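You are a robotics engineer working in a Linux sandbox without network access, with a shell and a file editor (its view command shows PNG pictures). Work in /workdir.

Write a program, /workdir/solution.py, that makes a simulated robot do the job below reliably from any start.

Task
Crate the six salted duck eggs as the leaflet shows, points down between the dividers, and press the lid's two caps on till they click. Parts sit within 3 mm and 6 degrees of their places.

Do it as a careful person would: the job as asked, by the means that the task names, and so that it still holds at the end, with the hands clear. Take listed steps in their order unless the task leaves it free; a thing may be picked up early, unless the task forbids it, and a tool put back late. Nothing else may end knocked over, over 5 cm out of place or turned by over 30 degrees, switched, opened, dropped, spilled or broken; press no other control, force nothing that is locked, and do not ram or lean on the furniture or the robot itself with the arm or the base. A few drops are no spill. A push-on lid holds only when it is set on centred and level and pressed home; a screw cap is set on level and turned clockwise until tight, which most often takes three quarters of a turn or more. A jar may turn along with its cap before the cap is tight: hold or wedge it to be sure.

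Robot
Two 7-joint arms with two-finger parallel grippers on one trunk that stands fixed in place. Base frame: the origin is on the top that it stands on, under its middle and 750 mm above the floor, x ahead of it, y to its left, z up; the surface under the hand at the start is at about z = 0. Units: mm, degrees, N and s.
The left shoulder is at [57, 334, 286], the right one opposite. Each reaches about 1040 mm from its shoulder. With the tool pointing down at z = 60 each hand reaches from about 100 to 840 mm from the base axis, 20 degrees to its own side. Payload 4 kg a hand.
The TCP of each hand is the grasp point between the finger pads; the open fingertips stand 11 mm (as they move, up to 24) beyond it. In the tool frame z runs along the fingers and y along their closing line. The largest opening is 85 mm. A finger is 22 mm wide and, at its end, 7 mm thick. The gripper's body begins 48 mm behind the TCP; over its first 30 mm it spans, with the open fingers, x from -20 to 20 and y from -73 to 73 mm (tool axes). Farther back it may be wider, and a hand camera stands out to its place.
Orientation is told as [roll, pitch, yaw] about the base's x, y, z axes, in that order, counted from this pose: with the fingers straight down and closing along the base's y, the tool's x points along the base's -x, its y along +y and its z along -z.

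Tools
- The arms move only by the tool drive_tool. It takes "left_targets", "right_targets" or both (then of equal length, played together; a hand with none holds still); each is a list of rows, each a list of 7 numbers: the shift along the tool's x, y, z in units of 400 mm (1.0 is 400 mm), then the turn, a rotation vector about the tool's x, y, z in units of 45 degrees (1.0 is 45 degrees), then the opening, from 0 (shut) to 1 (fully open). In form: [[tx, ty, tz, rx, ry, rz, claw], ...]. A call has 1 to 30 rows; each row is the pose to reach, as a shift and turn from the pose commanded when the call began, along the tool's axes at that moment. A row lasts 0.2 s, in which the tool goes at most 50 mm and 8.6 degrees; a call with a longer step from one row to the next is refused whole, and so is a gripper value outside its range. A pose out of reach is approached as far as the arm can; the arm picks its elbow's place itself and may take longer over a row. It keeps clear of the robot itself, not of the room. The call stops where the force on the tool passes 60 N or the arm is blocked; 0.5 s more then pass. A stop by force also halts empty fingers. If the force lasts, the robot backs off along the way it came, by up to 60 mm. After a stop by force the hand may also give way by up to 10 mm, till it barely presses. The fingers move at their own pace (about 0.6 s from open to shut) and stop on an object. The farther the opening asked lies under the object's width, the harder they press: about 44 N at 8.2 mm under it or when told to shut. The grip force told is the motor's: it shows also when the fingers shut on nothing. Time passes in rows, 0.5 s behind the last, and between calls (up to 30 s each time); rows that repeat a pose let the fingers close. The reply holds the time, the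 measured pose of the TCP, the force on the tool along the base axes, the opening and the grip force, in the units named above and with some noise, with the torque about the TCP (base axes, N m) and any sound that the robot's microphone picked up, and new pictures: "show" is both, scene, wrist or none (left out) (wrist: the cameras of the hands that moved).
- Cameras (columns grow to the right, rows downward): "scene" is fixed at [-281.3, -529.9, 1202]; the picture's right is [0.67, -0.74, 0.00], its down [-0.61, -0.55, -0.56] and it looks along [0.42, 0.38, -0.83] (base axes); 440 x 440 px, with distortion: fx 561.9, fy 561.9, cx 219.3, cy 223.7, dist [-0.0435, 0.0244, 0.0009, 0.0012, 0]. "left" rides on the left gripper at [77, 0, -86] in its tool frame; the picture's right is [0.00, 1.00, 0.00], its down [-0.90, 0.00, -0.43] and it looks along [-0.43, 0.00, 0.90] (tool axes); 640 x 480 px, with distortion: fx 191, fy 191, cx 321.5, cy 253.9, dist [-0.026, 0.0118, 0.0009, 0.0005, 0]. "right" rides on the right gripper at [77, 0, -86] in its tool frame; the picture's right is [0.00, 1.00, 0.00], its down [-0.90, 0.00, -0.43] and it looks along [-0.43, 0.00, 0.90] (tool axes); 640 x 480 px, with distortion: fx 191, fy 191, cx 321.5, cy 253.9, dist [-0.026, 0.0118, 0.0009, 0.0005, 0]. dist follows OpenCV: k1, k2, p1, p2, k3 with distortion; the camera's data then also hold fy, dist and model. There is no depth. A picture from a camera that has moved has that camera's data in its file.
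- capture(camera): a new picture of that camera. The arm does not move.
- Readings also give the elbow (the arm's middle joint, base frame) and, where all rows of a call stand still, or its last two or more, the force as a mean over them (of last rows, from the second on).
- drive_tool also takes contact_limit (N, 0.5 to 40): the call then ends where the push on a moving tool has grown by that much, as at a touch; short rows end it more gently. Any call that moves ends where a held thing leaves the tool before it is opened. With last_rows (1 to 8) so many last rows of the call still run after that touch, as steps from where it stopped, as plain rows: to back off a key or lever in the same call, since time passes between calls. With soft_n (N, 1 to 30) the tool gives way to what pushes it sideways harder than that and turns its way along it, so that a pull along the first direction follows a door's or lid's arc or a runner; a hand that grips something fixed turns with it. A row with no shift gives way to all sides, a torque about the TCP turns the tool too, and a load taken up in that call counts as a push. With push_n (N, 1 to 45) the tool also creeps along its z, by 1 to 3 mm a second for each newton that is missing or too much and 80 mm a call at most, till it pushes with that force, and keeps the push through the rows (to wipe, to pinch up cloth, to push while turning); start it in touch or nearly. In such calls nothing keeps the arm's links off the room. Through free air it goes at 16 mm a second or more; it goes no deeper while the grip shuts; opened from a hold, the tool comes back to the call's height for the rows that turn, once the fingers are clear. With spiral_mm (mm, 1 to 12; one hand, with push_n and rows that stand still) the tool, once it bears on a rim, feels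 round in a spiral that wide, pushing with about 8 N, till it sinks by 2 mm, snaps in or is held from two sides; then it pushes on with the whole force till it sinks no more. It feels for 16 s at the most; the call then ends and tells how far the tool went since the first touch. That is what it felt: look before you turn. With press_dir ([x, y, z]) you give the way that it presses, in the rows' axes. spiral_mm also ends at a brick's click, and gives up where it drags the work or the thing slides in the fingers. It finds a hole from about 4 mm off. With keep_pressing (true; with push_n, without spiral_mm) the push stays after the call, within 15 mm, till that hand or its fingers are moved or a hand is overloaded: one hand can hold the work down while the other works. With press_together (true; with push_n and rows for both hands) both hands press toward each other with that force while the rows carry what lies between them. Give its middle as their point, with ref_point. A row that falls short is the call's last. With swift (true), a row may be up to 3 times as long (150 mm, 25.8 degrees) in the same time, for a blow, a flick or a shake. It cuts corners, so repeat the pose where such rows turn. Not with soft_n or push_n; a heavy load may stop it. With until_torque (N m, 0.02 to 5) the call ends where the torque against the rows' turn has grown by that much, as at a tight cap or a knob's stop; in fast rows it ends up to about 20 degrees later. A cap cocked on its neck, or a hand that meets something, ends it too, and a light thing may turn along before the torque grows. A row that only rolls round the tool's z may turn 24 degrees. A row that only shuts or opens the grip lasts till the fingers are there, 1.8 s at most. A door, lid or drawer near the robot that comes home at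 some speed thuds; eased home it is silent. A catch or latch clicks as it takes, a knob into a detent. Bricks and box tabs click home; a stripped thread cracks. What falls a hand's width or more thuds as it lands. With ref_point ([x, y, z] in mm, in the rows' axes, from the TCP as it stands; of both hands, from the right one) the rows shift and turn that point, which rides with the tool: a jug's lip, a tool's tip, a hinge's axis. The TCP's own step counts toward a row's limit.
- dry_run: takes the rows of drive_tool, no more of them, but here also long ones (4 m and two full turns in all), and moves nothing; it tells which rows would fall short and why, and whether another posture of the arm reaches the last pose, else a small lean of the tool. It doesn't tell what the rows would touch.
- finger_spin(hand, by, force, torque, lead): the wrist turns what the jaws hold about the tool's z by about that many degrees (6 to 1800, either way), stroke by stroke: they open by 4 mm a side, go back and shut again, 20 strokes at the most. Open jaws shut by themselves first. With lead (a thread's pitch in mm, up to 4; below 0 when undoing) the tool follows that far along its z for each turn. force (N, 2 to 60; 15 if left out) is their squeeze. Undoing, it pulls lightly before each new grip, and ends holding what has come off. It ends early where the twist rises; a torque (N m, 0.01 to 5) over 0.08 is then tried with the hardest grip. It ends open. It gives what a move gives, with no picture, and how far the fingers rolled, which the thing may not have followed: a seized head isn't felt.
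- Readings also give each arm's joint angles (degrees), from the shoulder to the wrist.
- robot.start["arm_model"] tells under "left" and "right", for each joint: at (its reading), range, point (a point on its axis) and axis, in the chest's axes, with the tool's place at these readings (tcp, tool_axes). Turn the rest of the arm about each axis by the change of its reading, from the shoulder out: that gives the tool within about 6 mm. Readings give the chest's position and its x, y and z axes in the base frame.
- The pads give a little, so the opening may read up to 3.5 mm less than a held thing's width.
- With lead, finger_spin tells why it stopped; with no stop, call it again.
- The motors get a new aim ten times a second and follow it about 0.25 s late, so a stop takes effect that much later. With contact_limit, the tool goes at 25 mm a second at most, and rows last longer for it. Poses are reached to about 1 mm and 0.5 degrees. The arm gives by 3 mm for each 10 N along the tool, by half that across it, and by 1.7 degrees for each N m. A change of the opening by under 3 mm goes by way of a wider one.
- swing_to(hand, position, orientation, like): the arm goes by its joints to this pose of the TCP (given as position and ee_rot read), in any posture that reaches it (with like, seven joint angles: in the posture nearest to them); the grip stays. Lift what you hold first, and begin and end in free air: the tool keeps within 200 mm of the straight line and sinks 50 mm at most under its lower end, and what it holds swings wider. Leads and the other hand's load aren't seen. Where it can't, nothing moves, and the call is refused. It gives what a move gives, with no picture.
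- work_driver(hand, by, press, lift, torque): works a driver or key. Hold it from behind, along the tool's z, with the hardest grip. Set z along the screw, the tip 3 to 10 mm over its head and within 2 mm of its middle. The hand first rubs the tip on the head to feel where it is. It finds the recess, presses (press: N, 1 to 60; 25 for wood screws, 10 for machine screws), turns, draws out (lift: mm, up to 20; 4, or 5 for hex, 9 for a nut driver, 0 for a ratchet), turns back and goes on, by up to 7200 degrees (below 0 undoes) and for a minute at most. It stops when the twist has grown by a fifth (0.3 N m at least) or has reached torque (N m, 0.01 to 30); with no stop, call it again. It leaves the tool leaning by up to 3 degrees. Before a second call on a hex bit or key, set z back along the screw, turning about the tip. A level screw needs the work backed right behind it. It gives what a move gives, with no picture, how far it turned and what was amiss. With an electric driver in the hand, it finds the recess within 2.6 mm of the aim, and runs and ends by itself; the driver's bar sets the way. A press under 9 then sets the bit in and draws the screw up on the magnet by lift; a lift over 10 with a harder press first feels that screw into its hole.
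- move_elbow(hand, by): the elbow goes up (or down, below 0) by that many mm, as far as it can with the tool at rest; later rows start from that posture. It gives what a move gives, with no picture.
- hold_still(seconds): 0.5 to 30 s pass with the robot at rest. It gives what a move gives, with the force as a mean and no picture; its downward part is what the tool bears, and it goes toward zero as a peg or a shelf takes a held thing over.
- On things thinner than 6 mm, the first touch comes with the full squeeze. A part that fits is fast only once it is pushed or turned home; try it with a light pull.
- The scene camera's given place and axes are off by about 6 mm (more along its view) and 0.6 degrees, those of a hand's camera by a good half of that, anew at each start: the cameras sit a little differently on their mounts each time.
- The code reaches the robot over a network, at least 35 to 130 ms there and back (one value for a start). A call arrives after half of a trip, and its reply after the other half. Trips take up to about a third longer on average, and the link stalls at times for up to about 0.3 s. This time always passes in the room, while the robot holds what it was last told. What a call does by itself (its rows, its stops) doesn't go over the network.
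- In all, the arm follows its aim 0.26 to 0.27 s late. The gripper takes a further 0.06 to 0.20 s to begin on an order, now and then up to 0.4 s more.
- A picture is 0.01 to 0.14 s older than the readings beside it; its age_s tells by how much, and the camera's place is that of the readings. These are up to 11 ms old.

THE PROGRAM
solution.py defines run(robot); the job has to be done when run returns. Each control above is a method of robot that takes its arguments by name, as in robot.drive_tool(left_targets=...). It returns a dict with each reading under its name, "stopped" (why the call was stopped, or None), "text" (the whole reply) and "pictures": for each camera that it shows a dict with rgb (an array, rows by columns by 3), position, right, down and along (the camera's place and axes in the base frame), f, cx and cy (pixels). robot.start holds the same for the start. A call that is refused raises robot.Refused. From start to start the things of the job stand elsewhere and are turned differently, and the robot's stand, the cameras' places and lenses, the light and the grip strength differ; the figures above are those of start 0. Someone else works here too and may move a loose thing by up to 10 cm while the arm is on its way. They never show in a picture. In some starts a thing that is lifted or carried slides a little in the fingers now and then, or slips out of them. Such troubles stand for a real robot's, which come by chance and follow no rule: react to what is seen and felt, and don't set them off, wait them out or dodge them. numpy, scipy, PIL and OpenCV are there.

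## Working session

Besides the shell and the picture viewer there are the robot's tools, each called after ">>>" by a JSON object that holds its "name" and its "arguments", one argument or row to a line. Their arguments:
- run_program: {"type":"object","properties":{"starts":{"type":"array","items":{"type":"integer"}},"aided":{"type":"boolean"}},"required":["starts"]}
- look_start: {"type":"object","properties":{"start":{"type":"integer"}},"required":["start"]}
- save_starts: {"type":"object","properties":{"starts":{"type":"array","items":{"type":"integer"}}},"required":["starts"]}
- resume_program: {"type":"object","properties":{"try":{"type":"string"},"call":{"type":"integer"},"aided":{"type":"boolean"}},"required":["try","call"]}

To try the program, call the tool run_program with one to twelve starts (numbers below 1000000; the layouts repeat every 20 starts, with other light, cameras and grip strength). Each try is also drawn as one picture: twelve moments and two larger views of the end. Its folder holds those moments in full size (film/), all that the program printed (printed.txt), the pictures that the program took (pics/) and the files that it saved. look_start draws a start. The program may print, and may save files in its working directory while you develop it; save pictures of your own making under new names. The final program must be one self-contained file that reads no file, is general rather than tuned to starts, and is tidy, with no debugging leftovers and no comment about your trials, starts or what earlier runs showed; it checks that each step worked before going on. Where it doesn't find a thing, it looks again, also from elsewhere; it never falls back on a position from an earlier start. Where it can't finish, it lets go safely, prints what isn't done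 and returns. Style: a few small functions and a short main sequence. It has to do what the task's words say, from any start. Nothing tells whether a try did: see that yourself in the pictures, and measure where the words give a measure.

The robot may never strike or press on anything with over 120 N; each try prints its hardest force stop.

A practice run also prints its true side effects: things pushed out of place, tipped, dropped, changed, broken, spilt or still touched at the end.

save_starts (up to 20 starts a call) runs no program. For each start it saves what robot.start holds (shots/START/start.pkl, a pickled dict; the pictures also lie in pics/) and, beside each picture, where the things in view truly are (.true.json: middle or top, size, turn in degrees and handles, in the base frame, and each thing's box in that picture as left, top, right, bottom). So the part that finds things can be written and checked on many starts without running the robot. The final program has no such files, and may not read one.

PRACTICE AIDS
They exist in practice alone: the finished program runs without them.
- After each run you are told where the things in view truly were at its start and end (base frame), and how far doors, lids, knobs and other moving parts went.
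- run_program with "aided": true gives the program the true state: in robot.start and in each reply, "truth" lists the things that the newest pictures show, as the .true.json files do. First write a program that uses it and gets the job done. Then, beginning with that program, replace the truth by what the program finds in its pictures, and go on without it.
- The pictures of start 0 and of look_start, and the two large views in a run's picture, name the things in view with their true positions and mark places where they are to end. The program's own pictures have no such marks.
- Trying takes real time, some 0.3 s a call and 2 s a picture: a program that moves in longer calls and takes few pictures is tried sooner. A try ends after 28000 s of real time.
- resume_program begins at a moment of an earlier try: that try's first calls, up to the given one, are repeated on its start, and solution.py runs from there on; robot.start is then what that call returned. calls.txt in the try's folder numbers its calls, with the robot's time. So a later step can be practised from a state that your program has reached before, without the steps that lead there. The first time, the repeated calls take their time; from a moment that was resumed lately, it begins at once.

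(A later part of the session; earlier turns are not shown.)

```bash
cd /workdir && wc -l src/*.py && cat src/a_geometry.py src/b_vision.py
```

```text
  215 src/a_geometry.py
  152 src/b_vision.py
  159 src/c_hand.py
  450 src/d_job.py
  976 total
"""Crate six salted duck eggs: long divider, short dividers, eggs, lid, caps.

Every part is located by fitting its edges to the hand cameras' pictures. One hand
works while the other watches from the side. Poses are 4 x 4 matrices; mm, degrees, N.
"""
import itertools
import re
from contextlib import suppress
from dataclasses import dataclass, replace

import cv2
import numpy as np
from scipy import fft, ndimage
from scipy.spatial import ConvexHull
from scipy.spatial.transform import Rotation

inv, norm = np.linalg.inv, np.linalg.norm
BOTH = (-1, 1)


class Trouble(Exception):
    """A step did not work."""


def cheapest(options):
    """Of tuples that begin with their cost, the one that costs least."""
    return min(options, key=lambda option: option[0])


# ---------------------------------------------------------------- poses

def pose(x=0.0, y=0.0, z=0.0, roll=0.0, pitch=0.0, yaw=0.0):
    frame = np.eye(4)
    frame[:3, :3] = Rotation.from_euler("xyz", [roll, pitch, yaw], degrees=True).as_matrix()
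    frame[:3, 3] = x, y, z
    return frame


def numbers(frame):
    """x, y, z, roll, pitch and yaw of a pose."""
    return np.r_[frame[:3, 3], Rotation.from_matrix(frame[:3, :3]).as_euler("xyz", degrees=True)]


def carry(frame, points):
    return np.asarray(points) @ frame[:3, :3].T + frame[:3, 3]


def raised(frame, by):
    return pose(z=by) @ frame


def heading(vector):
    return np.degrees(np.arctan2(vector[1], vector[0]))


def wrap(angle):
    return (angle + 180) % 360 - 180


def unit(vectors):
    return vectors / (norm(vectors, axis=-1, keepdims=True) + 1e-12)


def angle_between(a, b):
    return np.degrees(np.arccos(np.clip(a @ b, -1, 1)))


def tilt(frame):
    return angle_between(frame[:3, 2], (0, 0, 1))


def distance(a, b):
    return norm(a[:3, 3] - b[:3, 3])


# ---------------------------------------------------------------- the parts' shapes

def line(a, b, step=4):
    """Rows of point and direction along a straight edge."""
    a, b = np.array(a, float), np.array(b, float)
    count = max(1, round(norm(b - a) / step))
    return np.array([np.r_[a + (b - a) * (k + 0.5) / count, unit(b - a)] for k in range(count)])


def polygon(corners):
    return np.vstack([line(a, b) for a, b in zip(corners, np.roll(corners, 1, axis=0))])


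def rectangle(x0, x1, y0, y1, z):
    return polygon([(x0, y0, z), (x1, y0, z), (x1, y1, z), (x0, y1, z)])


def circle(x, y, z, radius, count=24):
    a = np.linspace(0, 2 * np.pi, count, endpoint=False)
    return np.c_[x + radius * np.cos(a), y + radius * np.sin(a), z + 0 * a, -np.sin(a), np.cos(a), 0 * a]


def lathe(x, y, heights, radii):
    """Rows of point and outward normal on a body of revolution."""
    out = circle(0, 0, 0, 1, 72)[:, :3]
    return np.vstack([np.c_[(x, y, z) + r * out, unit(dz * out - (0, 0, dr))] for z, r, dz, dr
                      in zip(heights, radii, np.gradient(heights), np.gradient(radii))])


def box(x0, x1, y0, y1, z0, z1):
    return np.array(list(itertools.product((x0, x1), (y0, y1), (z0, z1))), float)


def drum(x, y, z0, z1, radius):
    return np.vstack([circle(x, y, z, radius, 12)[:, :3] for z in (z0, z1)])


class Shape:
    """Convex solids that hide what is behind them, sharp edges, and a smooth skin."""

    def __init__(self, solids, edges=(), skin=()):
        self.pieces, self.corners = (solids, edges, skin), np.vstack(solids)
        self.solids = [np.unique(ConvexHull(s).equations.round(4), axis=0) for s in solids]
        self.edges = np.vstack([np.zeros((0, 6)), *edges])
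        self.skin = np.vstack([np.zeros((0, 6)), *skin])

    def topped(self, other, height):
        """This shape with another one on it, at that height."""
        return Shape(*([*own, *(rows + height * np.eye(rows.shape[1])[2] for rows in added)]
                       for own, added in zip(self.pieces, other.pieces)))

    def outline(self, eye):
        """The edges and the skin's silhouette as seen from eye."""
        sight = unit(self.skin[:, :3] - eye)
        rim = abs((sight * self.skin[:, 3:]).sum(1)) < 0.045
        return np.vstack([self.edges, np.c_[self.skin[rim, :3], np.cross(sight[rim], self.skin[rim, 3:])]])

    def hides(self, eye, points):
        hidden = np.zeros(len(points), bool)
        for planes in self.solids:
            rate = (points - eye) @ planes[:, :3].T + 1e-9
            meet = -(planes[:, :3] @ eye + planes[:, 3] + 0.3) / rate
            hidden |= np.where(rate < 0, meet, 0).max(1) < np.where(rate > 0, meet, 1).min(1)
        return hidden


POST_X, POST_TOP, RIM, SLOT_X, DIVIDER_TOP = 98, 101, 41, 29, 49
CELLS = [(x, y) for x in (-58, 0, 58) for y in (-29.5, 29.5)]


def crate_shape():
    solids = [box(86 * s, 110 * s, -65, 65, 0, 40.6) for s in BOTH]
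    solids += [box(-110, 110, 57 * s, 65 * s, 0, 40.6) for s in BOTH]
    solids += [drum(POST_X * s, 0, RIM, POST_TOP, 5) for s in BOTH]
    edges = [rectangle(-109.8, 109.8, -64.8, 64.8, 40.6), rectangle(-86.2, 86.2, -57.2, 57.2, 40.6)]
    edges += [circle(x, y, 25.1, 21.5) for x, y in CELLS]
    return Shape(solids, edges, [lathe(POST_X * s, 0, np.arange(46, 97, 4.0), np.full(13, 5.0)) for s in BOTH])


def lid_shape():
    solids, edges = [box(-40, 40, -7, 7, 45, 70), box(-87, 87, -8, 8, 40, 45)], []
    for s in BOTH:
        solids += [box(-108.6, 108.6, 18.2 * s, 43.7 * s, 40, 45), drum(POST_X * s, 0, 0, 46, 12),
                   box(87.2 * s, 108.6 * s, -64.7, 64.7, -3, 39.7)]
        edges += [rectangle(-108.6, 108.6, 18.2 * s, 43.7 * s, 45), line((-86, 7.9 * s, 45), (86, 7.9 * s, 45)),
                  circle(POST_X * s, 0, 46.2, 12), circle(POST_X * s, 0, 46.2, 5.5)]
        for t in BOTH:
            edges.append(polygon([(x * s, 64.7 * t, z) for x, z in ((87.2, 0), (108.6, 0), (108.6, 39.7), (87.2, 39.7))]))
            edges += [line((x * s, 45 * t, 39.7), (x * s, 64.7 * t, 39.7)) for x in (87.2, 108.6)]
            edges += [line((x * s, 12 * t, 0), (x * s, 64.7 * t, 0)) for x in (87.2, 108.6)]
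    return Shape(solids, edges)


def divider_shape(half, notches, side):
    """A plate about its middle, notched half way from above (side 1) or from below (-1)."""
    notch = [(-4.6, 18.7), (-2.7, 16.7), (-2.7, -1), (2.7, -1), (2.7, 16.7), (4.6, 18.7)]
    profile = [(half, 18.7), (half, -18.7), (-half, -18.7), (-half, 18.7)] + [(n + x, z) for n in notches for x, z in notch]
    edges = [polygon([(x, 1.8 * s, z * side) for x, z in profile]) for s in BOTH]
    edges += [line((x, -1, z * side), (x, 1, z * side), 0.5) for x, z in profile if abs(z) > 18]
    stops = [-half] + [n + 2.7 * s for n in notches for s in BOTH] + [half]
    teeth = [box(a, b, -1.9, 1.9, -16.7, 16.7) for a, b in zip(stops[::2], stops[1::2])]
    return Shape([box(-half, half, -1.9, 1.9, -18.7 * side, -side)] + teeth, edges)


def egg_shape():
    """An egg about its middle, point down."""
    t = -np.cos(np.linspace(0, np.pi, 49))
    skin = lathe(0, 0, 31 * t, 22.35 * np.sqrt(1 - t * t) * (1 + 0.14 * t))
    return Shape([skin.reshape(49, 72, 6)[::6, ::6, :3].reshape(-1, 3)], skin=[skin[144:-144]])


def cap_shape():
    """A cap about its middle, without its shallow dome."""
    edges = [circle(0, 0, z, radius, 48) for z, radius in ((8, 11.4), (-10, 11.4), (-10, 5.3))]
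    return Shape([drum(0, 0, -10, 8, 11.4)], edges, [lathe(0, 0, np.arange(-9, 8, 2.0), np.full(9, 11.4))])


def cap_silhouette():
    """A cap with its dome and no inner edges, which are too faint when it lies on its side."""
    a = np.radians(np.arange(0, 90, 5))
    heights = np.r_[-9.5 - 0.5 * np.sin(a[::-1]), -8:7, 7.5 + 2.5 * np.sin(a)]
    radii = np.r_[10.9 + 0.5 * np.cos(a[::-1]), np.full(15, 11.4), 11.4 * np.sqrt(np.cos(a))]
    return Shape([drum(0, 0, -10, 8, 11.4)], skin=[lathe(0, 0, heights, radii)])


def fingertip(gap):
    """How far the fingertips stand beyond the TCP."""
    return np.interp(gap, [0, 23, 45, 60, 85], [24, 24, 21.7, 18.6, 11])


def gripper_shape(gap):
    half, tip = gap / 2, fingertip(gap)
    solids = [box(-18, 18, -22, 22, 49, 80), box(-33, 33, -38, 38, 76, 320)]
    for s in BOTH:
        solids.append(box(-12.5, 12.5, (half - 0.5) * s, (half + 10) * s, -tip - 1.5, 40 - tip))
        solids.append(np.vstack([box(-9, 9, (half + 6) * s, (half + 15) * s, 14 - tip, 30 - tip),
                                 box(-20, 20, (half - 0.5) * s, (half + 32) * s, 40 - tip, 60 - tip),
                                 box(-20, 20, 6 * s, 50 * s, 72, 90)]))
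    return Shape(solids)


# ---------------------------------------------------------------- seeing

CELL = 2.5
TABLE = np.mgrid[60:620:CELL, -600:600:CELL].transpose(1, 2, 0)


class View:
    """A picture, its camera's pose, and the (shape, pose) pairs of the hands that block it."""

    def __init__(self, picture, mount, hands):
        self.picture, self.hands = picture, hands
        self.camera = pose(*picture["position"])
        axes = np.transpose([picture[key] for key in ("right", "down", "along")])
        self.camera[:3, :3] = Rotation.from_matrix(axes).as_matrix()
        self.camera = self.camera @ mount
        self.rgb = cv2.GaussianBlur(np.float32(picture["rgb"]), (0, 0), 0.8)
        grey = self.rgb.mean(2, keepdims=True)
        self.vivid = (2 * self.rgb - grey) * (120 / max(20, np.percentile(grey, 75)))

    def project(self, points):
        """Pixels of base-frame points; what is behind the camera lands outside the picture."""
        local = carry(inv(self.camera), points)
        x, y = (np.clip(local[..., k] / np.maximum(local[..., 2], 1e-3), -3, 3) for k in (0, 1))
        lens, r = self.picture, x * x + y * y
        k1, k2, p1, p2, k3 = lens.get("dist", np.zeros(5))
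        gain = 1 + r * (k1 + r * (k2 + r * k3))
        x, y = x * gain + 2 * p1 * x * y + p2 * (r + 2 * x * x), y * gain + p1 * (r + 2 * y * y) + 2 * p2 * x * y
        return np.stack([lens["f"] * x + lens["cx"], lens.get("fy", lens["f"]) * y + lens["cy"]], -1)

    def shows(self, points, blockers=()):
        pixels = self.project(points)
        seen = ((pixels > 4) & (pixels < np.array(self.rgb.shape[1::-1]) - 5)).all(1)
        for shape, frame in [*self.hands, *blockers]:
            back = inv(frame)
            seen[seen] = ~shape.hides(carry(back, self.camera[:3, 3]), carry(back, points[seen]))
        return seen

    def plan(self, image, height):
        """The image laid flat on the level plane at that height, and where it is valid."""
        points = np.dstack([TABLE, np.full(TABLE.shape[:2], height)])
        seen = self.shows(points[::4, ::4].reshape(-1, 3)).reshape(points[::4, ::4, 0].shape)
        return sample(image, self.project(points)), np.kron(ndimage.binary_erosion(seen), np.ones((4, 4)))

    def edge_peaks(self, pixels, normals, offsets):
        """Strength, 0 to 1, of the edges that cross each normal at each offset."""
        tangents = normals[:, None, ::-1] * (1, -1)
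        spots = pixels[:, None] + normals[:, None] * offsets[:, None]

        def slope(step, side):
            return norm(sum(sample(self.vivid, spots + k * side + step) - sample(self.vivid, spots + k * side - step)
                            for k in (-1, 0, 1)), axis=2) / 3

        across, along = slope(0.75 * normals[:, None], tangents), slope(0.75 * tangents, normals[:, None])
        strength = np.maximum(across - 1.5 * along, 0) ** 2
        peak = across >= ndimage.maximum_filter1d(across, 7, axis=1, mode="constant", cval=np.inf)
        return peak * strength / (strength + 36)


def sample(image, pixels):
    return cv2.remap(image, np.float32(pixels), None, cv2.INTER_CUBIC, borderMode=cv2.BORDER_REPLICATE)


def edge_evidence(view, shape, frame, pivot, blockers, offsets):
    """For each visible outline point: the edges near it, and how far it moves across itself
    for a step of the thing about pivot (six columns) and of the camera (six more)."""
    outline = shape.outline(carry(inv(frame), view.camera[:3, 3]))
    outline = outline[view.shows(carry(frame, outline[:, :3]), [(shape, frame), *blockers])]
    if len(outline) == 0:
        return np.zeros((0, len(offsets))), np.zeros((0, 12))
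    points = carry(frame, outline[:, :3])
    pixels = view.project(points)
    normals = unit(view.project(carry(frame, outline[:, :3] + 0.1 * outline[:, 3:])) - pixels)[:, ::-1] * (1, -1)
    steps = [about @ pose(*step) @ inv(about) for about, size in ((pivot, 0.01), (view.camera, -0.01))
             for step in np.eye(6) * size]
    rates = [((view.project(carry(step, points)) - pixels) * normals).sum(1) * 100 for step in steps]
    return view.edge_peaks(pixels, normals, offsets), np.transpose(rates)


def best_step(peaks, rates, offsets, spread, moved):
    """The step that lays the outline on the most edges: random trials, then least squares."""
    trials = np.random.default_rng(0).normal(size=(1500, 12)) * spread * np.linspace(0, 1.2, 1500)[:, None]
    blurred = ndimage.gaussian_filter1d(ndimage.maximum_filter1d(peaks, 5, axis=1), 3, axis=1, mode="constant")
    bins = np.clip(np.rint((trials @ rates.T - offsets[0]) * 4), 0, len(offsets) - 1).astype(int)
    step = trials[blurred[np.arange(len(peaks)), bins].sum(1).argmax()]
    for width in (2, 1.5, 1, 1, 0.7, 0.7, 0.7):
        nearness = peaks * np.exp(-0.5 * ((offsets - (rates @ step)[:, None]) / width) ** 2)
        weight, scaled = nearness.max(1), rates * spread
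        pull = scaled.T @ (weight * offsets[nearness.argmax(1)]) - moved / np.maximum(spread, 1e-9)
        step = spread * np.linalg.solve(scaled.T * weight @ scaled + np.eye(12), pull)
    return step, weight.sum() / max(len(weight), 25)


def fit(views, shape, frame, spread, blockers=(), pivot=None, camera_spread=(0,) * 6):
    """Refine a pose that is unsure by spread (about pivot). Returns the pose, the share of the
    outline that lies on edges, and the correction that was made to the views' cameras."""
    spread, moved, mount = np.r_[spread, camera_spread], np.zeros(12), np.eye(4)
    pivot = frame if pivot is None else pivot
    for reach in (14, 5, 3):
        offsets = np.arange(-reach, reach + 0.1, 0.25)
        evidence = [edge_evidence(view, shape, frame, pivot, blockers, offsets) for view in views]
        step, score = best_step(*map(np.vstack, zip(*evidence)), offsets, spread, moved)
        moved += step
        frame, pivot = pivot @ pose(*step[:6]) @ inv(pivot) @ frame, pivot @ pose(*step[:6])
        mount = mount @ pose(*step[6:])
        for view in views:
            view.camera = view.camera @ pose(*step[6:])
    return frame, score, mount


def summits(scores, count):
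    """Indices of the highest local maxima of a map of the table."""
    cells = np.argwhere((scores == ndimage.maximum_filter(scores, 7)) & (scores > 0))
    return sorted(map(tuple, cells), key=lambda cell: -scores[cell])[:count]


def search_edges(view, shape, rest, top):
    """Likely poses of a thing that rests at that height, from the level edges of its top."""
    plan, valid = view.plan(view.vivid, rest + top)
    dx, dy = np.gradient(cv2.GaussianBlur(plan, (0, 0), 0.8), axis=(0, 1))
    field = ((dx + 1j * dy) ** 2).sum(2)
    spectrum = fft.fft2(np.complex64(field * valid / (abs(field) + 60)))
    edges = shape.edges[(abs(shape.edges[:, 2] - top) < 2) & (abs(shape.edges[:, 5]) < 0.1)]
    places, ways = edges[:, :2] @ (1, 1j) / CELL, edges[:, 3:5] @ (1, 1j)
    yaws, scores = np.arange(-180, 0, 2.5), []
    for turn in np.exp(1j * np.radians(yaws)):
        stencil, cells = np.zeros_like(spectrum), np.round(places * turn)
        stencil[cells.real.astype(int), cells.imag.astype(int)] = -(ways * turn) ** 2
        scores.append(fft.ifft2(spectrum * fft.fft2(stencil).conj()).real)
    best = np.argmax(scores, 0)
    return [pose(*TABLE[cell], rest, yaw=yaws[best[cell]]) for cell in summits(np.max(scores, 0), 4)]


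def search_colour(view, shape, rest, tint):
    """Likely poses of a thing that rests at that height: patches that stand out in that
    mix of red, green and blue, and keep its size over several thresholds."""
    length, width, tall = np.ptp(shape.corners, axis=0)
    paring = 0.35 * (width - 3)  # this parts round things that touch
    image = np.float32(np.log(view.rgb + 4) @ tint)
    plans, valid = np.stack([view.plan(image, rest + min(0.36 * tall, 15) * s) for s in (-1, 0, 1)], 1)
    plan = ndimage.grey_closing(np.where(valid, plans, image.max()).min(0), 4)
    votes, yaws = np.zeros((2, *plan.shape))
    for level in np.arange(np.percentile(plans[valid > 0], 70) + 0.15, image.max(), 0.06):
        cores = ndimage.distance_transform_edt(plan > level) * CELL > paring
        for contour in cv2.findContours(np.uint8(cores).T.copy(), cv2.RETR_LIST, cv2.CHAIN_APPROX_NONE)[0]:
            (x, y), (a, b), yaw = cv2.minAreaRect(contour)
            fits = np.allclose(np.sort((a, b)) * CELL + 2 * paring, (width, length), atol=13)
            if fits and cv2.contourArea(contour, oriented=True) <= 0:
                votes[round(x), round(y)] += 1
                yaws[round(x), round(y)] = yaw + 90 * (a < b)
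    support = ndimage.gaussian_filter(votes, 2) * (votes > 0) - 0.1
    return [pose(*TABLE[cell], rest, yaw=yaws[cell]) for cell in summits(support, 12)]
```

```bash
cd /workdir && cat src/c_hand.py
```

```text
# ---------------------------------------------------------------- moving

TOOL = np.diag([-1.0, 1, -1, 1])
CAMERA, WRIST = (-77, 0, 86), (0, 0, 309)
FAR_X = 500
BODY = [(0, 0, -20), (0, 0, 50), CAMERA, (0, 0, 120), (0, 0, 210), WRIST]


def between(a, b, share, turn_share=None):
    """The pose that lies that share of the way from a to b."""
    turn = Rotation.from_matrix(b[:3, :3] @ a[:3, :3].T).as_rotvec()
    frame = a + share * (b - a)
    frame[:3, :3] = Rotation.from_rotvec(turn * (turn_share or share)).as_matrix() @ a[:3, :3]
    return frame


def turn_between(a, b):
    return np.degrees(Rotation.from_matrix(b[:3, :3] @ a[:3, :3].T).magnitude())


class Hand:
    """One arm. Its frame lies at the TCP: z up the wrist, y along the closing line, the camera at -x."""

    def __init__(self, robot, name, side):
        self.robot, self.name, self.side, self.other = robot, name, side, None
        self.shoulder, self.mount = np.array([60, 330 * side, 286]), np.eye(4)
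        self.load, self.source, self.sounds = np.eye(4), np.eye(4), []
        self.read(robot.start)
        self.aim, self.opening = self.frame, 85

    def read(self, reply):
        self.reply, self.gap = reply, reply[self.name + "_finger_gap"]
        self.frame = pose(*reply[self.name + "_position"], *reply[self.name + "_ee_rot"])
        self.sounds += re.findall(r"\b(?:snap|click|pop)\b", reply["text"])

    def drive(self, path, options):
        rows = [np.r_[s[:3, 3] / 400, Rotation.from_matrix(s[:3, :3]).as_rotvec(degrees=True) / 45,
                      self.opening / 85].tolist() for s in TOOL @ inv(self.aim) @ path @ TOOL]
        self.read(self.robot.drive_tool(**{self.name + "_targets": rows}, **options))
        short, askew = distance(path[-1], self.frame), turn_between(path[-1], self.frame)
        there = not self.reply["stopped"] and short < 12 and askew < 4
        self.aim = between(path[-1], self.frame, 0.5 if there and short < 5 else 1, 0.2 if askew < 1.5 else 1)
        return there

    def move(self, *stops, step=40, **options):
        """Go through these poses in straight lines; tells whether the last one was reached."""
        path = []
        for a, b in zip((self.aim, *stops), stops):
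            count = 1 + int(max(distance(a, b) / step, turn_between(a, b) / 8))
            path += [between(a, b, (k + 1) / count) for k in range(count)]
        return all(self.drive(path[k:k + 30], options) for k in range(0, len(path), 30))

    def grip(self, opening):
        self.opening = np.clip(opening, 0, 85)
        self.move(self.aim, self.aim)

    def rise(self, by, **options):
        return self.move(raised(self.aim, by), **options)

    def holds(self):
        return self.gap > 1.5 and self.reply[self.name + "_finger_force"] > 2

    def clicked(self):
        return self.sounds[-1:] in (["snap"], ["click"])

    def reach(self, frame):
        return norm(carry(frame, WRIST) - self.shoulder)

    def easy_yaw(self, frame):
        """The yaw that leaves the last joint in the middle of its range."""
        return heading(carry(frame, WRIST) - self.shoulder) + 180

    def twist(self, frame):
        return wrap(numbers(frame)[5] - self.easy_yaw(frame))

    def strain(self, frame):
        """Near 0 for an easy pose; it grows toward the arm's limits, the other arm's shoulder and the trunk."""
        reach, twist = self.reach(frame), abs(self.twist(frame))
        limits = (300 - reach) / 35, (272 - reach) / 8, (reach - 670) / 16, (twist - 110) / 50
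        to_other, to_trunk = norm(frame[:2, 3] - self.other.shoulder[:2]), norm(carry(frame, WRIST)[:2])
        return max(0, *limits, (185 - to_other) / 13, (90 - to_trunk) / 40) ** 2 + twist / 1000

    def eased(self, frame, least=295):
        """The pose, shifted outward if the wrist would be too near the shoulder."""
        while self.reach(frame) < least:
            frame = pose(*3 * unit(frame[:2, 3] - self.shoulder[:2])) @ frame
        return frame

    def travel(self, target, height=160):
        """Up, across at that height or more (upright in the middle of a wide turn), and warily down to target."""
        start, end = (np.r_[numbers(f)[:5], self.easy_yaw(f) + self.twist(f)] for f in (self.aim, target))
        start[2], end[2] = max(start[2], height), max(end[2], height)
        stops = np.linspace(start, end, 2 + int(max(abs(end - start) / (80, 80, 80, 15, 15, 15))))
        for stop in stops:
            roll, pitch = stop[3:5] * min(80, abs(stop[5] - start[5]), abs(stop[5] - end[5])) / 80
            stop[2:5] += np.hypot(roll, pitch), -roll, -pitch
        least = min(295, self.reach(pose(*start)), self.reach(pose(*end)))
        across = self.move(*(self.eased(pose(*stop), least) for stop in stops))
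        if not across or (target[2, 3] < height and not self.move(target, step=5, contact_limit=6)):
            raise Trouble(f"the {self.name} hand was stopped on its way")

    def swing(self, frame, last_joint=0):
        """Go there in the elbow-up posture, from which the whole table is within the joints' ranges."""
        place = numbers(frame).tolist()
        self.read(self.robot.swing_to(hand=self.name, position=place[:3], orientation=place[3:],
                                      like=[0, 10, 0, 120, 0, 55, last_joint]))
        self.aim = self.frame
        if distance(frame, self.frame) > 5 or turn_between(frame, self.frame) > 2:
            raise Trouble(f"the {self.name} arm did not reach its working posture")

    def get_ready(self):
        self.move(pose(360, 330 * self.side, 200))
        self.robot.move_elbow(hand=self.name, by=200)
        self.swing(pose(360, 330 * self.side, 200, yaw=90 * self.side), 90)

    def station(self, frame):
        """Go to a place in free air, and unwind the arm there if it has wound up."""
        self.travel(frame, frame[2, 3])
        if abs(self.reply[self.name + "_joint angles"][2]) > 25:
            self.swing(frame)

    def make_way(self, *places):
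        """Wait on this hand's own side, clear of the other hand and of these places."""
        out = max(30, *(self.side * place[1, 3] for place in (self.other.frame, *places)))
        spot = pose(400 - 0.65 * out, self.side * (300 + out), 200, yaw=180)
        if distance(spot, self.frame) > 20:
            self.station(spot)

    def watch(self, work, slant):
        """Come as close as will do to the other hand's pose, to see it at that angle to its closing line."""
        def option(bearing, turn, lean, away):
            near = pose(*work[:2, 3], min(work[2, 3] + 35 + away, 215), yaw=bearing * self.side)
            near = near @ pose(150 + away, pitch=lean) @ pose(yaw=turn)
            aside, body = pose(0, 60 * self.side, 40) @ near, carry(near, BODY)
            room = min(norm(body[:, None] - carry(work, BODY), axis=2).min() - 160, FAR_X - body[:3, 0].max(), 0)
            sight = 90 - abs(angle_between(unit(carry(near, CAMERA)[:2] - work[:2, 3]), work[:2, 1]) - 90)
            flaws = room / 30, (sight - slant) / 50, (abs(turn) - 70) / 40, away / 80
            return 3 * max(self.strain(near), self.strain(aside)) + norm(flaws) ** 2, near, aside

        choices = itertools.product(range(0, 120, 15), (-70, -45, 45, 70, 95), (0, 18), (0, 40))
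        _, near, aside = cheapest(itertools.starmap(option, choices))
        self.opening = 10
        with suppress(Trouble):
            self.travel(aside)
            self.move(near)

    def look_round(self, place, beyond):
        """Pictures of a place from three sides, with the fingers that far beyond it."""
        self.other.make_way(place)
        views, self.opening = [], 85
        for twist in (-90, 0, 90):
            self.travel(self.eased(pose(*place[:2, 3], 150, yaw=self.easy_yaw(place) + twist) @ pose(beyond)), 150)
            views.append(self.look())
        return views

    def look(self):
        picture = self.robot.capture(camera=self.name)["pictures"][self.name]
        return View(picture, self.mount, [(gripper_shape(hand.gap), hand.frame) for hand in (self, self.other)])
```

```bash
cd /workdir && cat src/d_job.py
```

```text
# ---------------------------------------------------------------- the parts

def grips(centre, rise, length):
    """Hand poses in a part's frame, upright and leaning about centre; a leaning fingertip needs to rise."""
    return [pose(z=rise * np.sin(np.radians(lean))) @ pose(*centre, pitch=lean) @ pose(z=length)
            for lean in range(0, 45, 5)]


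def end_first(half):
    """A divider's way into its slots: one end, then the other."""
    slope = pose(z=-19, pitch=np.degrees(3.7 / half)) @ pose(z=19)
    return [pose(x, 0, z) @ slope for x, z in ((-1.5, 44), (-1.5, 30), (2, 30), (2, 23))] + [pose(0.5, 0, 19)]


@dataclass(eq=False)
class Kind:
    name: str
    shape: Shape
    rest: float                  # height of its frame where it is laid out
    least: float                 # least share of its outline that has to be seen
    top: float = None            # it is sought by the edges at this height ...
    tint: tuple = None           # ... or by this colour
    seats: list = None           # its places, in the crate's frame
    width: float = 0             # between the fingers
    grips: list = None
    turns: tuple = (0, 180)      # yaws at which it may be picked up
    seatings: tuple = (0, 180)   # yaws at which it may be put in
    way: list = None             # poses on the way down to its seat
    slant: float = 0             # the watching camera's angle to the closing line
    swing: float = 4             # how far it may have turned in the fingers
    pushes: tuple = (8, 12, 16)  # the forces with which it is pushed down, one after another
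    drop: float = 0              # it is let go this high over its seat


ANY_YAW = range(0, 360, 15)
CRATE = Kind("crate", crate_shape(), 0, 0.55, top=40.6)
LONG = Kind("long divider", divider_shape(84.6, (-SLOT_X, SLOT_X), 1), 29, 0.38, tint=(0, 0, -0.7),
            seats=[pose(z=30)], width=4, grips=grips((0, 0, 0), 11, 24), way=end_first(85))
SHORT = replace(LONG, name="short divider", shape=divider_shape(55.6, (0,), -1),
                seats=[pose(SLOT_X * s, 0, 30, yaw=90) for s in BOTH],
                grips=grips((18, 0, 0), 11, 24), way=end_first(56))
EGG = Kind("egg", egg_shape(), 40, 0.45, tint=(-5, 5, 0),
           seats=[pose(x, y, 43.2, yaw=np.copysign(45, -x * y)) for x, y in CELLS],
           width=45, grips=grips((0, 0, -4), 10, 21.7), turns=ANY_YAW,
           way=[pose(z=42)], slant=65, swing=0, pushes=(2.5,), drop=12)
LID = Kind("lid", lid_shape(), 8, 0.55, top=45, seats=[pose(z=RIM)],
           width=14, grips=grips((0, 0, 47), 11, 24), way=[pose(z=68)])
CAP = Kind("cap", cap_shape(), 18, 0.45, tint=(1.3, -2.6, 1.3),
           seats=[pose(POST_X * s, 0, POST_TOP - 3) for s in BOTH],
           width=23, grips=grips((0, 0, 2), 7, 16), turns=ANY_YAW, seatings=ANY_YAW,
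           way=[pose(z=22)], slant=65, swing=2, pushes=(18, 26, 36))
SHUT_CRATE = replace(CRATE, shape=CRATE.shape.topped(LID.shape, RIM), least=0.45, top=RIM + LID.top)
STEPS = [kind for kind in (LONG, SHORT, EGG, LID, CAP) for _ in kind.seats]


def sight(view, kind, rough=False):
    """The poses of all things of this kind in a picture, the clearest first; rough if the camera's height is unsure."""
    search, found = search_colour if kind.tint else search_edges, []
    fits = [fit([view], kind.shape, guess, (3, 3, 3 * rough, 0, 0, 2)) for error in ((-9, 0, 9) if rough else (0,))
            for guess in search(view, kind.shape, kind.rest + error, kind.tint or kind.top)]
    for frame, score, _ in sorted(fits, key=lambda f: -f[1]):
        if score > kind.least and all(distance(frame, other) > 20 for other in found):
            found.append(frame)
    return found


def locate(views, kind, guess, spread, blockers=(), pivot=None):
    frame, score, _ = fit(views, kind.shape, guess, spread, blockers, pivot)
    if score < kind.least:
        raise Trouble(f"the {kind.name} is not where it was expected")
    return frame


def locate_fallen(views, kind, guess, blockers=()):
    """The pose of a part that lies near guess, any way up."""
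    def settle(frame):
        for spread in np.outer((6, 4, 3, 2, 1), (1, 1, 1, sway, sway, 3)):
            frame, score, _ = fit(views, shape, frame, spread, blockers, pose(*frame[:3, 3]))
        return 0.1 * (tilt(frame) > 135) - score, frame

    if not views:
        raise Trouble(f"the {kind.name} is hidden")
    shape, sway = (cap_silhouette(), 0) if kind is CAP else (kind.shape, 3)
    ways = [pose(), pose(roll=180), *(pose(pitch=90, yaw=yaw) for yaw in range(0, 360, 45))]
    _, best = cheapest(settle(guess @ way) for way in ways)
    return locate(views, replace(kind, shape=shape, least=0.55), best, (0,) * 6, blockers)


def right_way_round(views, cap, last):
    """A cap's ends look much alike. A dark middle shows the open one on top; on its side it points as it last did."""
    def red(view, radius):
        return sample(view.rgb, view.project(cap[:3, 3] + circle(0, 0, 10, radius)[None, :, :3]))[..., 0].mean()

    if np.median([red(view, 2) / red(view, 8.5) for view in views]) < 0.6:
        return pose(*cap[:3, 3], roll=180)
    return cap @ pose(roll=180) if cap[:3, 2] @ (*last[:2, 2], 1) < -0.3 else cap


def egg_offset(views, seat, blockers):
    """How an egg leans in its cell, in the frame of its seat."""
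    egg, score, _ = fit(views, EGG.shape, seat, (0, 0, 0, 8, 8, 0), blockers, raised(seat, -10))
    offset = inv(seat) @ (egg if score > 0.55 else locate_fallen(views, EGG, seat, blockers))
    lean = unit(np.cross((0, 0, 1), offset[:3, 2])) * tilt(offset)
    offset[:3, :3] = Rotation.from_rotvec(lean, degrees=True).as_matrix()
    return offset


def easiest(hand, place, yaws, grip):
    """Of a part's equivalent poses the one that is easiest to hold by this grip, after its cost."""
    def cost(frame):
        crossing = max(0, -hand.side * frame[1, 2])
        return hand.strain(frame) + (2 * crossing) ** 2

    return cheapest((cost(place @ pose(yaw=yaw) @ grip), place @ pose(yaw=yaw)) for yaw in yaws)


def within(frame, other, half_x, half_y):
    return (abs(numbers(inv(frame) @ other)[:2]) < (half_x, half_y)).all()


def clear_turns(kind, part, obstacles):
    """The yaws at which the fewest obstacles are in the fingers' way."""
    clashes = [sum(within(part @ pose(yaw=turn), other, 30, 50) for other in obstacles) for turn in kind.turns]
    return [turn for turn, count in zip(kind.turns, clashes) if count == min(clashes)]


# ---------------------------------------------------------------- the job

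VANTAGES = [(300, 0, -12), (370, 0, 0), (250, -110, -10), (300, 110, -8), (260, 0, -15),  # x, outward shift, pitch
            (370, -280, 0), (200, -280, -10), (330, -500, 0)]


class Packer:
    """The two hands, and what they know of the crate."""

    def __init__(self, robot):
        self.errors = (Trouble, robot.Refused)
        self.hands = self.left, self.right = Hand(robot, "left", 1), Hand(robot, "right", -1)
        self.left.other, self.right.other = self.right, self.left
        self.crate, self.crate_kind, self.packed = None, CRATE, []
        self.worker, self.seat = self.right, None
        self.snags = []   # places where the fingers met something
        self.nests = {}   # for each kind, a place where one was laid out
        self.astray = []  # the kinds of the parts that were reached for and are not packed

    def persist(self, action, *arguments, tries=6):
        for tries_left in reversed(range(tries)):
            try:
                return action(*arguments)
            except self.errors as trouble:
                if not tries_left:
                    raise
                print(f"Trying again: {trouble}")

    def find(self, hand, kind, rough=False):
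        """Look for the crate, or for parts outside it, from one vantage after another."""
        for x, y, pitch in VANTAGES if kind.seats else VANTAGES[:5]:
            vantage = pose(x, hand.side * (y + (290 if kind.seats else 40)), 230, pitch=pitch, yaw=180)
            hand.other.make_way(vantage)
            hand.station(vantage)
            view = hand.look()
            covers = [self.crate, *(sight(view, LID) if kind in (LONG, SHORT) else ())] if kind.seats else []
            found = [part for part in sight(view, kind, rough) if not any(within(c, part, 116, 71) for c in covers)]
            if found:
                return found
        raise Trouble(f"no {kind.name} is to be seen")

    def calibrate(self, hand):
        """See the crate from three sides: that tells both its place and how the camera sits on the hand."""
        views = hand.look_round(self.find(hand, CRATE, True)[0], 30)
        seen = [sight(view, CRATE, True) for view in views]
        if not all(seen):
            raise Trouble("the crate is not where it was expected")
        system = np.vstack([np.c_[-view.camera[:3, :3], np.eye(3, 2)] for view in views])
        *shift, x, y = np.linalg.lstsq(system, np.concatenate([poses[0][:3, 3] for poses in seen]), rcond=None)[0]
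        for view in views:
            view.camera = view.camera @ pose(*shift)
        self.crate, score, rest = fit(views, CRATE.shape, pose(x, y, yaw=numbers(seen[1][0])[5]), (1, 1, 0, 0, 0, 1),
                                      camera_spread=(1.5, 1.5, 1.5, 0.4, 0.4, 0.4))
        if score < 0.75:
            raise Trouble("the three views of the crate do not agree")
        hand.mount = hand.mount @ pose(*shift) @ rest

    def find_crate(self, hand):
        """Seek the crate anew; of its two equivalent poses keep the one that it had."""
        found = self.find(hand, self.crate_kind)[0]
        self.crate = min(found, found @ pose(yaw=180), key=lambda frame: turn_between(frame, self.crate))

    @property
    def goal(self):
        return self.crate @ self.seat

    def contents(self):
        return [(kind.shape, self.crate @ seat) for kind, seat in self.packed]

    def free_seats(self, kind):
        return [seat for seat in kind.seats if all(distance(seat, taken) > 1 for _, taken in self.packed)]

    def inspect(self, *blockers):
        """Take a picture with each hand, update the crate's pose from both, and align each of them with it."""
        views, shape, blockers = [hand.look() for hand in self.hands], self.crate_kind.shape, [*self.contents(), *blockers]
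        crate = fit(views, shape, self.crate, (2, 2, 0, 0, 0, 1), blockers)[0]
        for view in views:
            fit([view], shape, crate, (0,) * 6, blockers, camera_spread=(0.4, 0.4, 0.4, 0.1, 0.1, 0.1))
        self.crate = locate(views, self.crate_kind, crate, (0,) * 6, blockers)
        return views

    def scout(self, kind):
        return self.left if kind is EGG else self.right

    def choose(self, kind):
        """Find a part and settle its seat and its hand; returns its pose and the grip with the least strain."""
        scout = self.scout(kind)
        part, *others = self.restore(kind) if kind in self.astray else self.find(scout, kind)
        turns = clear_turns(kind, part, others + self.snags)
        free = sorted(self.free_seats(kind), key=lambda seat: -scout.reach(self.crate @ seat))
        nearer = sum(scout.reach(other) < scout.reach(part) for other in others)
        self.seat = free[min(nearer, len(free) - 1)]  # the most cramped parts get the roomiest seats

        def option(hand, grip):
            cost, turned = easiest(hand, part, turns, grip)
            cost += easiest(hand, self.goal, kind.seatings, grip)[0]
            return cost + tilt(grip) / 20 + (hand is not scout), hand, turned, grip

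        _, self.worker, part, grip = cheapest(option(hand, grip) for hand in self.hands for grip in kind.grips)
        return part, grip

    def pick(self, kind, part, grip):
        hand = self.worker
        hand.other.make_way(part)
        hand.opening = kind.width + 20
        hand.travel(raised(part @ grip, 50))
        part = locate([hand.look()], kind, part, (3, 3, 0, 0, 0, 1.5), pivot=pose(*part[:3, 3]))
        self.nests[kind] = max(part, self.nests.get(kind, part), key=self.scout(kind).reach)
        self.astray.append(kind)
        hand.opening = kind.width + 13
        hand.move(raised(part @ grip, 30), part @ grip, step=5, contact_limit=4)
        if distance(hand.frame, part @ grip) > 4:
            self.snags.append(part @ grip @ pose(y=45))
            raise Trouble(f"the fingers met something by the {kind.name}")
        part = locate([hand.look()], kind, part, (1, 1, 0, 0, 0, 1), pivot=pose(*part[:3, 3]))
        hand.grip(kind.width - 9)
        hand.load, hand.source = inv(grip), part
        hand.load[:3, 3] = carry(inv(hand.frame), part[:3, 3]) * (1, 0, 1)
        if not (abs(hand.gap - kind.width) < 4.5 and hand.rise(40, step=10) and hand.holds()):
            hand.grip(max(hand.gap, kind.width) + 20)
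            self.snags.append(part @ grip @ pose(y=45))
            raise Trouble(f"the {kind.name} is not in the fingers")

    def lower(self, kind):
        """Take the load along its way, then push it down ever harder; tells whether it has come home."""
        def height():
            return (hand.frame @ hand.load - self.goal)[2, 3] - kind.drop

        hand = self.worker
        stops = [self.goal @ stop @ inv(hand.load) for stop in (*kind.way, pose(z=kind.drop + 4))]
        hand.sounds.clear()
        if hand.move(stops[0]) and hand.move(*stops, step=3, contact_limit=8):
            hand.move(stops[-1])
        for force in kind.pushes:
            if -4 < height() < 11 and hand.holds():
                hand.rise(-height() - 0.7 * force, step=1, contact_limit=force)
                if height() < 3.5 and hand.holds() and (kind is not CAP or hand.clicked()):
                    return True
        return False

    def hover(self, kind):
        """Bring the working hand over the seat, and the other one near to watch."""
        hand = self.worker
        self.seat = inv(self.crate) @ easiest(hand, self.goal, kind.seatings, inv(hand.load))[1]
        hover = raised(self.goal @ kind.way[0] @ inv(hand.load), 5)
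        hand.other.make_way(hover)
        hand.travel(hover, {LID: 190, CAP: 160}.get(kind, 175))
        hand.other.watch(hover, kind.slant)
        return hover

    def insert(self, kind):
        """Bring a part down into a seat; the hand is still there at the end."""
        self.worker.other.make_way()
        if self.worker.holds():
            self.find_crate(self.worker.other)
        elif kind is EGG and kind in self.astray and self.adopt_egg():
            return
        else:
            self.pick(kind, *self.choose(kind))
        hand, hover = self.worker, self.hover(kind)
        held = hand.frame @ hand.load
        hand.load = inv(hand.frame) @ locate(self.inspect((kind.shape, held)), replace(kind, least=0.35), held,
                                             (3, 1, 3, 0, kind.swing, 0), pivot=hand.frame @ pose(z=-15))
        if not self.lower(kind):
            hand.rise(hover[2, 3] - hand.aim[2, 3], step=10)
            raise Trouble(f"the {kind.name} did not go home")

    def check(self, kind):
        """Rise a little and tell how the part sits, in the frame of its seat."""
        self.worker.rise(20)
        views = self.inspect((kind.shape, self.goal))
        blockers = [(CRATE.shape, self.crate), *self.contents()]
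        if kind is EGG:
            return egg_offset(views, self.goal, blockers)
        offset = inv(self.goal) @ locate(views, kind, self.goal, (1, 1, 2, 1, 2, 1), blockers, raised(self.goal, -10))
        if norm(offset[:3, 3]) > 3 or tilt(offset) > 6:
            raise Trouble(f"the {kind.name} does not sit right")
        return offset

    def release(self, kind):
        self.worker.grip(kind.width + 5)
        self.worker.rise(35, step=20)
        return self.persist(self.check, kind)

    def straighten(self, offset):
        """Turn a leaning egg upright in its cell, by 12 degrees at most, from a grip that leans half as far."""
        hand, share = self.worker, min(1, 12 / tilt(offset))
        half, whole = (self.goal @ between(np.eye(4), offset, 1, turn) for turn in (share / 2, share))
        grip = min(EGG.grips, key=lambda g: hand.strain(self.goal @ g) + tilt(g) / 20)
        fingertips = carry(half @ grip, box(-11, 11, -32, 32, -fingertip(EGG.width), 0))
        grip = raised(half @ grip, DIVIDER_TOP + 1.5 - fingertips[:, 2].min())
        hand.move(raised(grip, 30))
        hand.move(raised(grip, 25), grip, step=3, contact_limit=4)
        hand.grip(EGG.width - 9)
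        hand.load = inv(hand.frame) @ whole
        if hand.rise(6) and hand.holds():
            self.lower(replace(EGG, way=[pose(z=7)], drop=0))

    def put_back(self):
        """Set down what is held where it came from, or where it first touches on its way down."""
        hand = self.worker
        if hand.holds():
            place = raised(hand.source @ inv(hand.load), -3)
            hand.other.make_way(place)
            hand.travel(raised(place, 191 - place[2, 3]), 190)
            hand.move(place, step=3, contact_limit=3)
            hand.grip(hand.gap + 10)

    def hindrance(self, frame, fingers):
        """How much the crate, the leaflet behind it, and what was met before are in the way of a hand."""
        depths = ((118, 73, POST_TOP) - abs(carry(inv(self.crate) @ frame, fingers.corners))).min(1)
        snags = sum(within(frame, snag, 20, 50) for snag in self.snags)
        return max(0, depths.max()) ** 2 / 10 + max(0, carry(frame, CAMERA)[0] - FAR_X) / 6 + 6 * snags

    def pick_fallen(self, kind, part):
        """Grip a part so that it can be put back where its kind was laid out, more upright by up to 65 degrees.
        A twisted grip is for one that lies against an obstacle, and only serves to move it."""
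        def option(turned, twist, slant, shift):
            fall = abs(heading(turned[2, 2::-2]))
            grip = pose(pitch=fall) @ pose(yaw=twist) @ pose(shift, pitch=slant)
            width = max(kind.width, np.ptp(kind.shape.corners @ grip[:3, 1]) if twist else 0)
            grip = grip @ kind.grips[0] @ pose(z=3 - (width - kind.width) / 2.5)
            lean = fall if twist else max(0, fall + slant - 45)
            cost = hand.strain(turned @ grip) + self.hindrance(turned @ grip, fingers)
            return cost + lean / 10 + abs(slant) / 30 + abs(shift) / 6, turned, grip, width, lean

        hand, fingers = self.worker, gripper_shape(kind.width + 20)
        level = [part @ pose(yaw=turn) for turn in kind.turns]
        level = [frame for frame in level if frame[2, 0] > max(other[2, 0] for other in level) - 0.001]
        twists = range(0, 360, 30) if kind in (EGG, CAP) and len(level) < 3 else (0,)
        ways = itertools.product(level, twists, range(-20, 40, 10), (-6, 0, 6))
        cost, part, grip, width, lean = cheapest(itertools.starmap(option, ways))
        if cost > 40 or tilt(part @ grip) > 35:
            raise Trouble(f"the {kind.name} cannot be gripped as it lies")
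        self.pick(replace(kind, width=width), part, grip)
        rest = pose(z=-12, pitch=-lean) @ pose(z=12) if lean < 45 else pose(pitch=-lean)
        hand.source = easiest(hand, self.nests[kind], kind.turns, rest @ grip)[1] @ rest

    def examine(self, kind, guesses):
        """Look at one likely place after another from three sides, and yield the pose of the part that lies there."""
        blockers = [(CRATE.shape, self.crate), *self.contents()]
        for guess in guesses:
            with suppress(Trouble):
                views = [view for view in self.worker.look_round(guess, -25) if view.shows(guess[None, :3, 3], blockers)]
                part = locate_fallen(views, kind, guess, blockers)
                yield right_way_round(views, part, self.worker.source) if kind is CAP else part

    def restore(self, kind):
        """Like find, but a close look makes sure of the first part. If none stands, a fallen one is set up again."""
        self.worker = self.scout(kind)
        for _ in range(8):
            guesses, fallen = self.find(self.worker, replace(kind, least=0.25), True), []
            for part in self.examine(kind, [guess for guess in guesses if guess[0, 3] < FAR_X][:4]):
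                if tilt(part) < 15 and abs(part[2, 3] - kind.rest) < 3:
                    part = pose(*part[:2, 3], kind.rest, yaw=numbers(part)[5])
                    return [part, *(other for other in guesses if distance(other, part) > 30)]
                fallen.append(part)
            if not fallen:
                break
            self.pick_fallen(kind, fallen[0])
            self.put_back()
        return self.find(self.worker, kind)

    def adopt_egg(self):
        """Tell whether an egg has fallen into a free cell. If so, the hands go there as if they had put it in."""
        self.worker = self.left
        self.find_crate(self.worker)
        eggs = [egg for view in self.worker.look_round(self.crate, 30) for egg in sight(view, replace(EGG, least=0.2))]
        for self.seat in self.free_seats(EGG):
            for egg in self.examine(EGG, [egg for egg in eggs if distance(egg, self.goal) < 15][:1]):
                if tilt(egg) > 30:
                    self.seat = self.seat @ pose(yaw=heading((inv(self.goal) @ egg)[:3, 2]))
                _, self.worker, grip = cheapest((easiest(hand, self.goal, EGG.seatings, grip)[0] + tilt(grip) / 20, hand, grip)
                                                for hand in self.hands for grip in EGG.grips)
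                self.worker.load = inv(grip)
                self.hover(EGG)
                return True
        return False

    def deliver(self, kind):
        """Insert a part; one that would not go in is first put back, to be gripped afresh."""
        self.put_back()
        self.persist(self.insert, kind, tries=3)

    def pack(self, kind):
        self.persist(self.deliver, kind, tries=4)
        offset = self.release(kind)
        for _ in range(20):
            if kind is EGG and tilt(offset) > 3.5:
                self.straighten(offset)
                offset = self.release(kind)
        if tilt(offset) > 6:
            raise Trouble(f"the {kind.name} does not stand upright")
        self.packed.append((kind, self.seat))
        self.astray.remove(kind)
        self.snags.clear()
        if kind is LID:
            self.crate_kind = SHUT_CRATE

    def withdraw(self):
        """Put back what is still held, and take the hands clear."""
        self.put_back()
        self.worker.other.make_way()
        self.worker.make_way()


def run(robot):
    packer = Packer(robot)
    try:
        for hand in packer.hands:
            packer.persist(hand.get_ready)
        for hand in packer.hands:
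            packer.persist(packer.calibrate, hand)
        for kind in STEPS:
            packer.pack(kind)
        print("The crate is packed and both caps have clicked.")
    except packer.errors as trouble:
        print(f"Stopped: {trouble}. Not done:", ", ".join(kind.name for kind in STEPS[len(packer.packed):]))
    try:
        packer.persist(packer.withdraw)
    except packer.errors as trouble:
        print(f"The hands are not clear: {trouble}")
```

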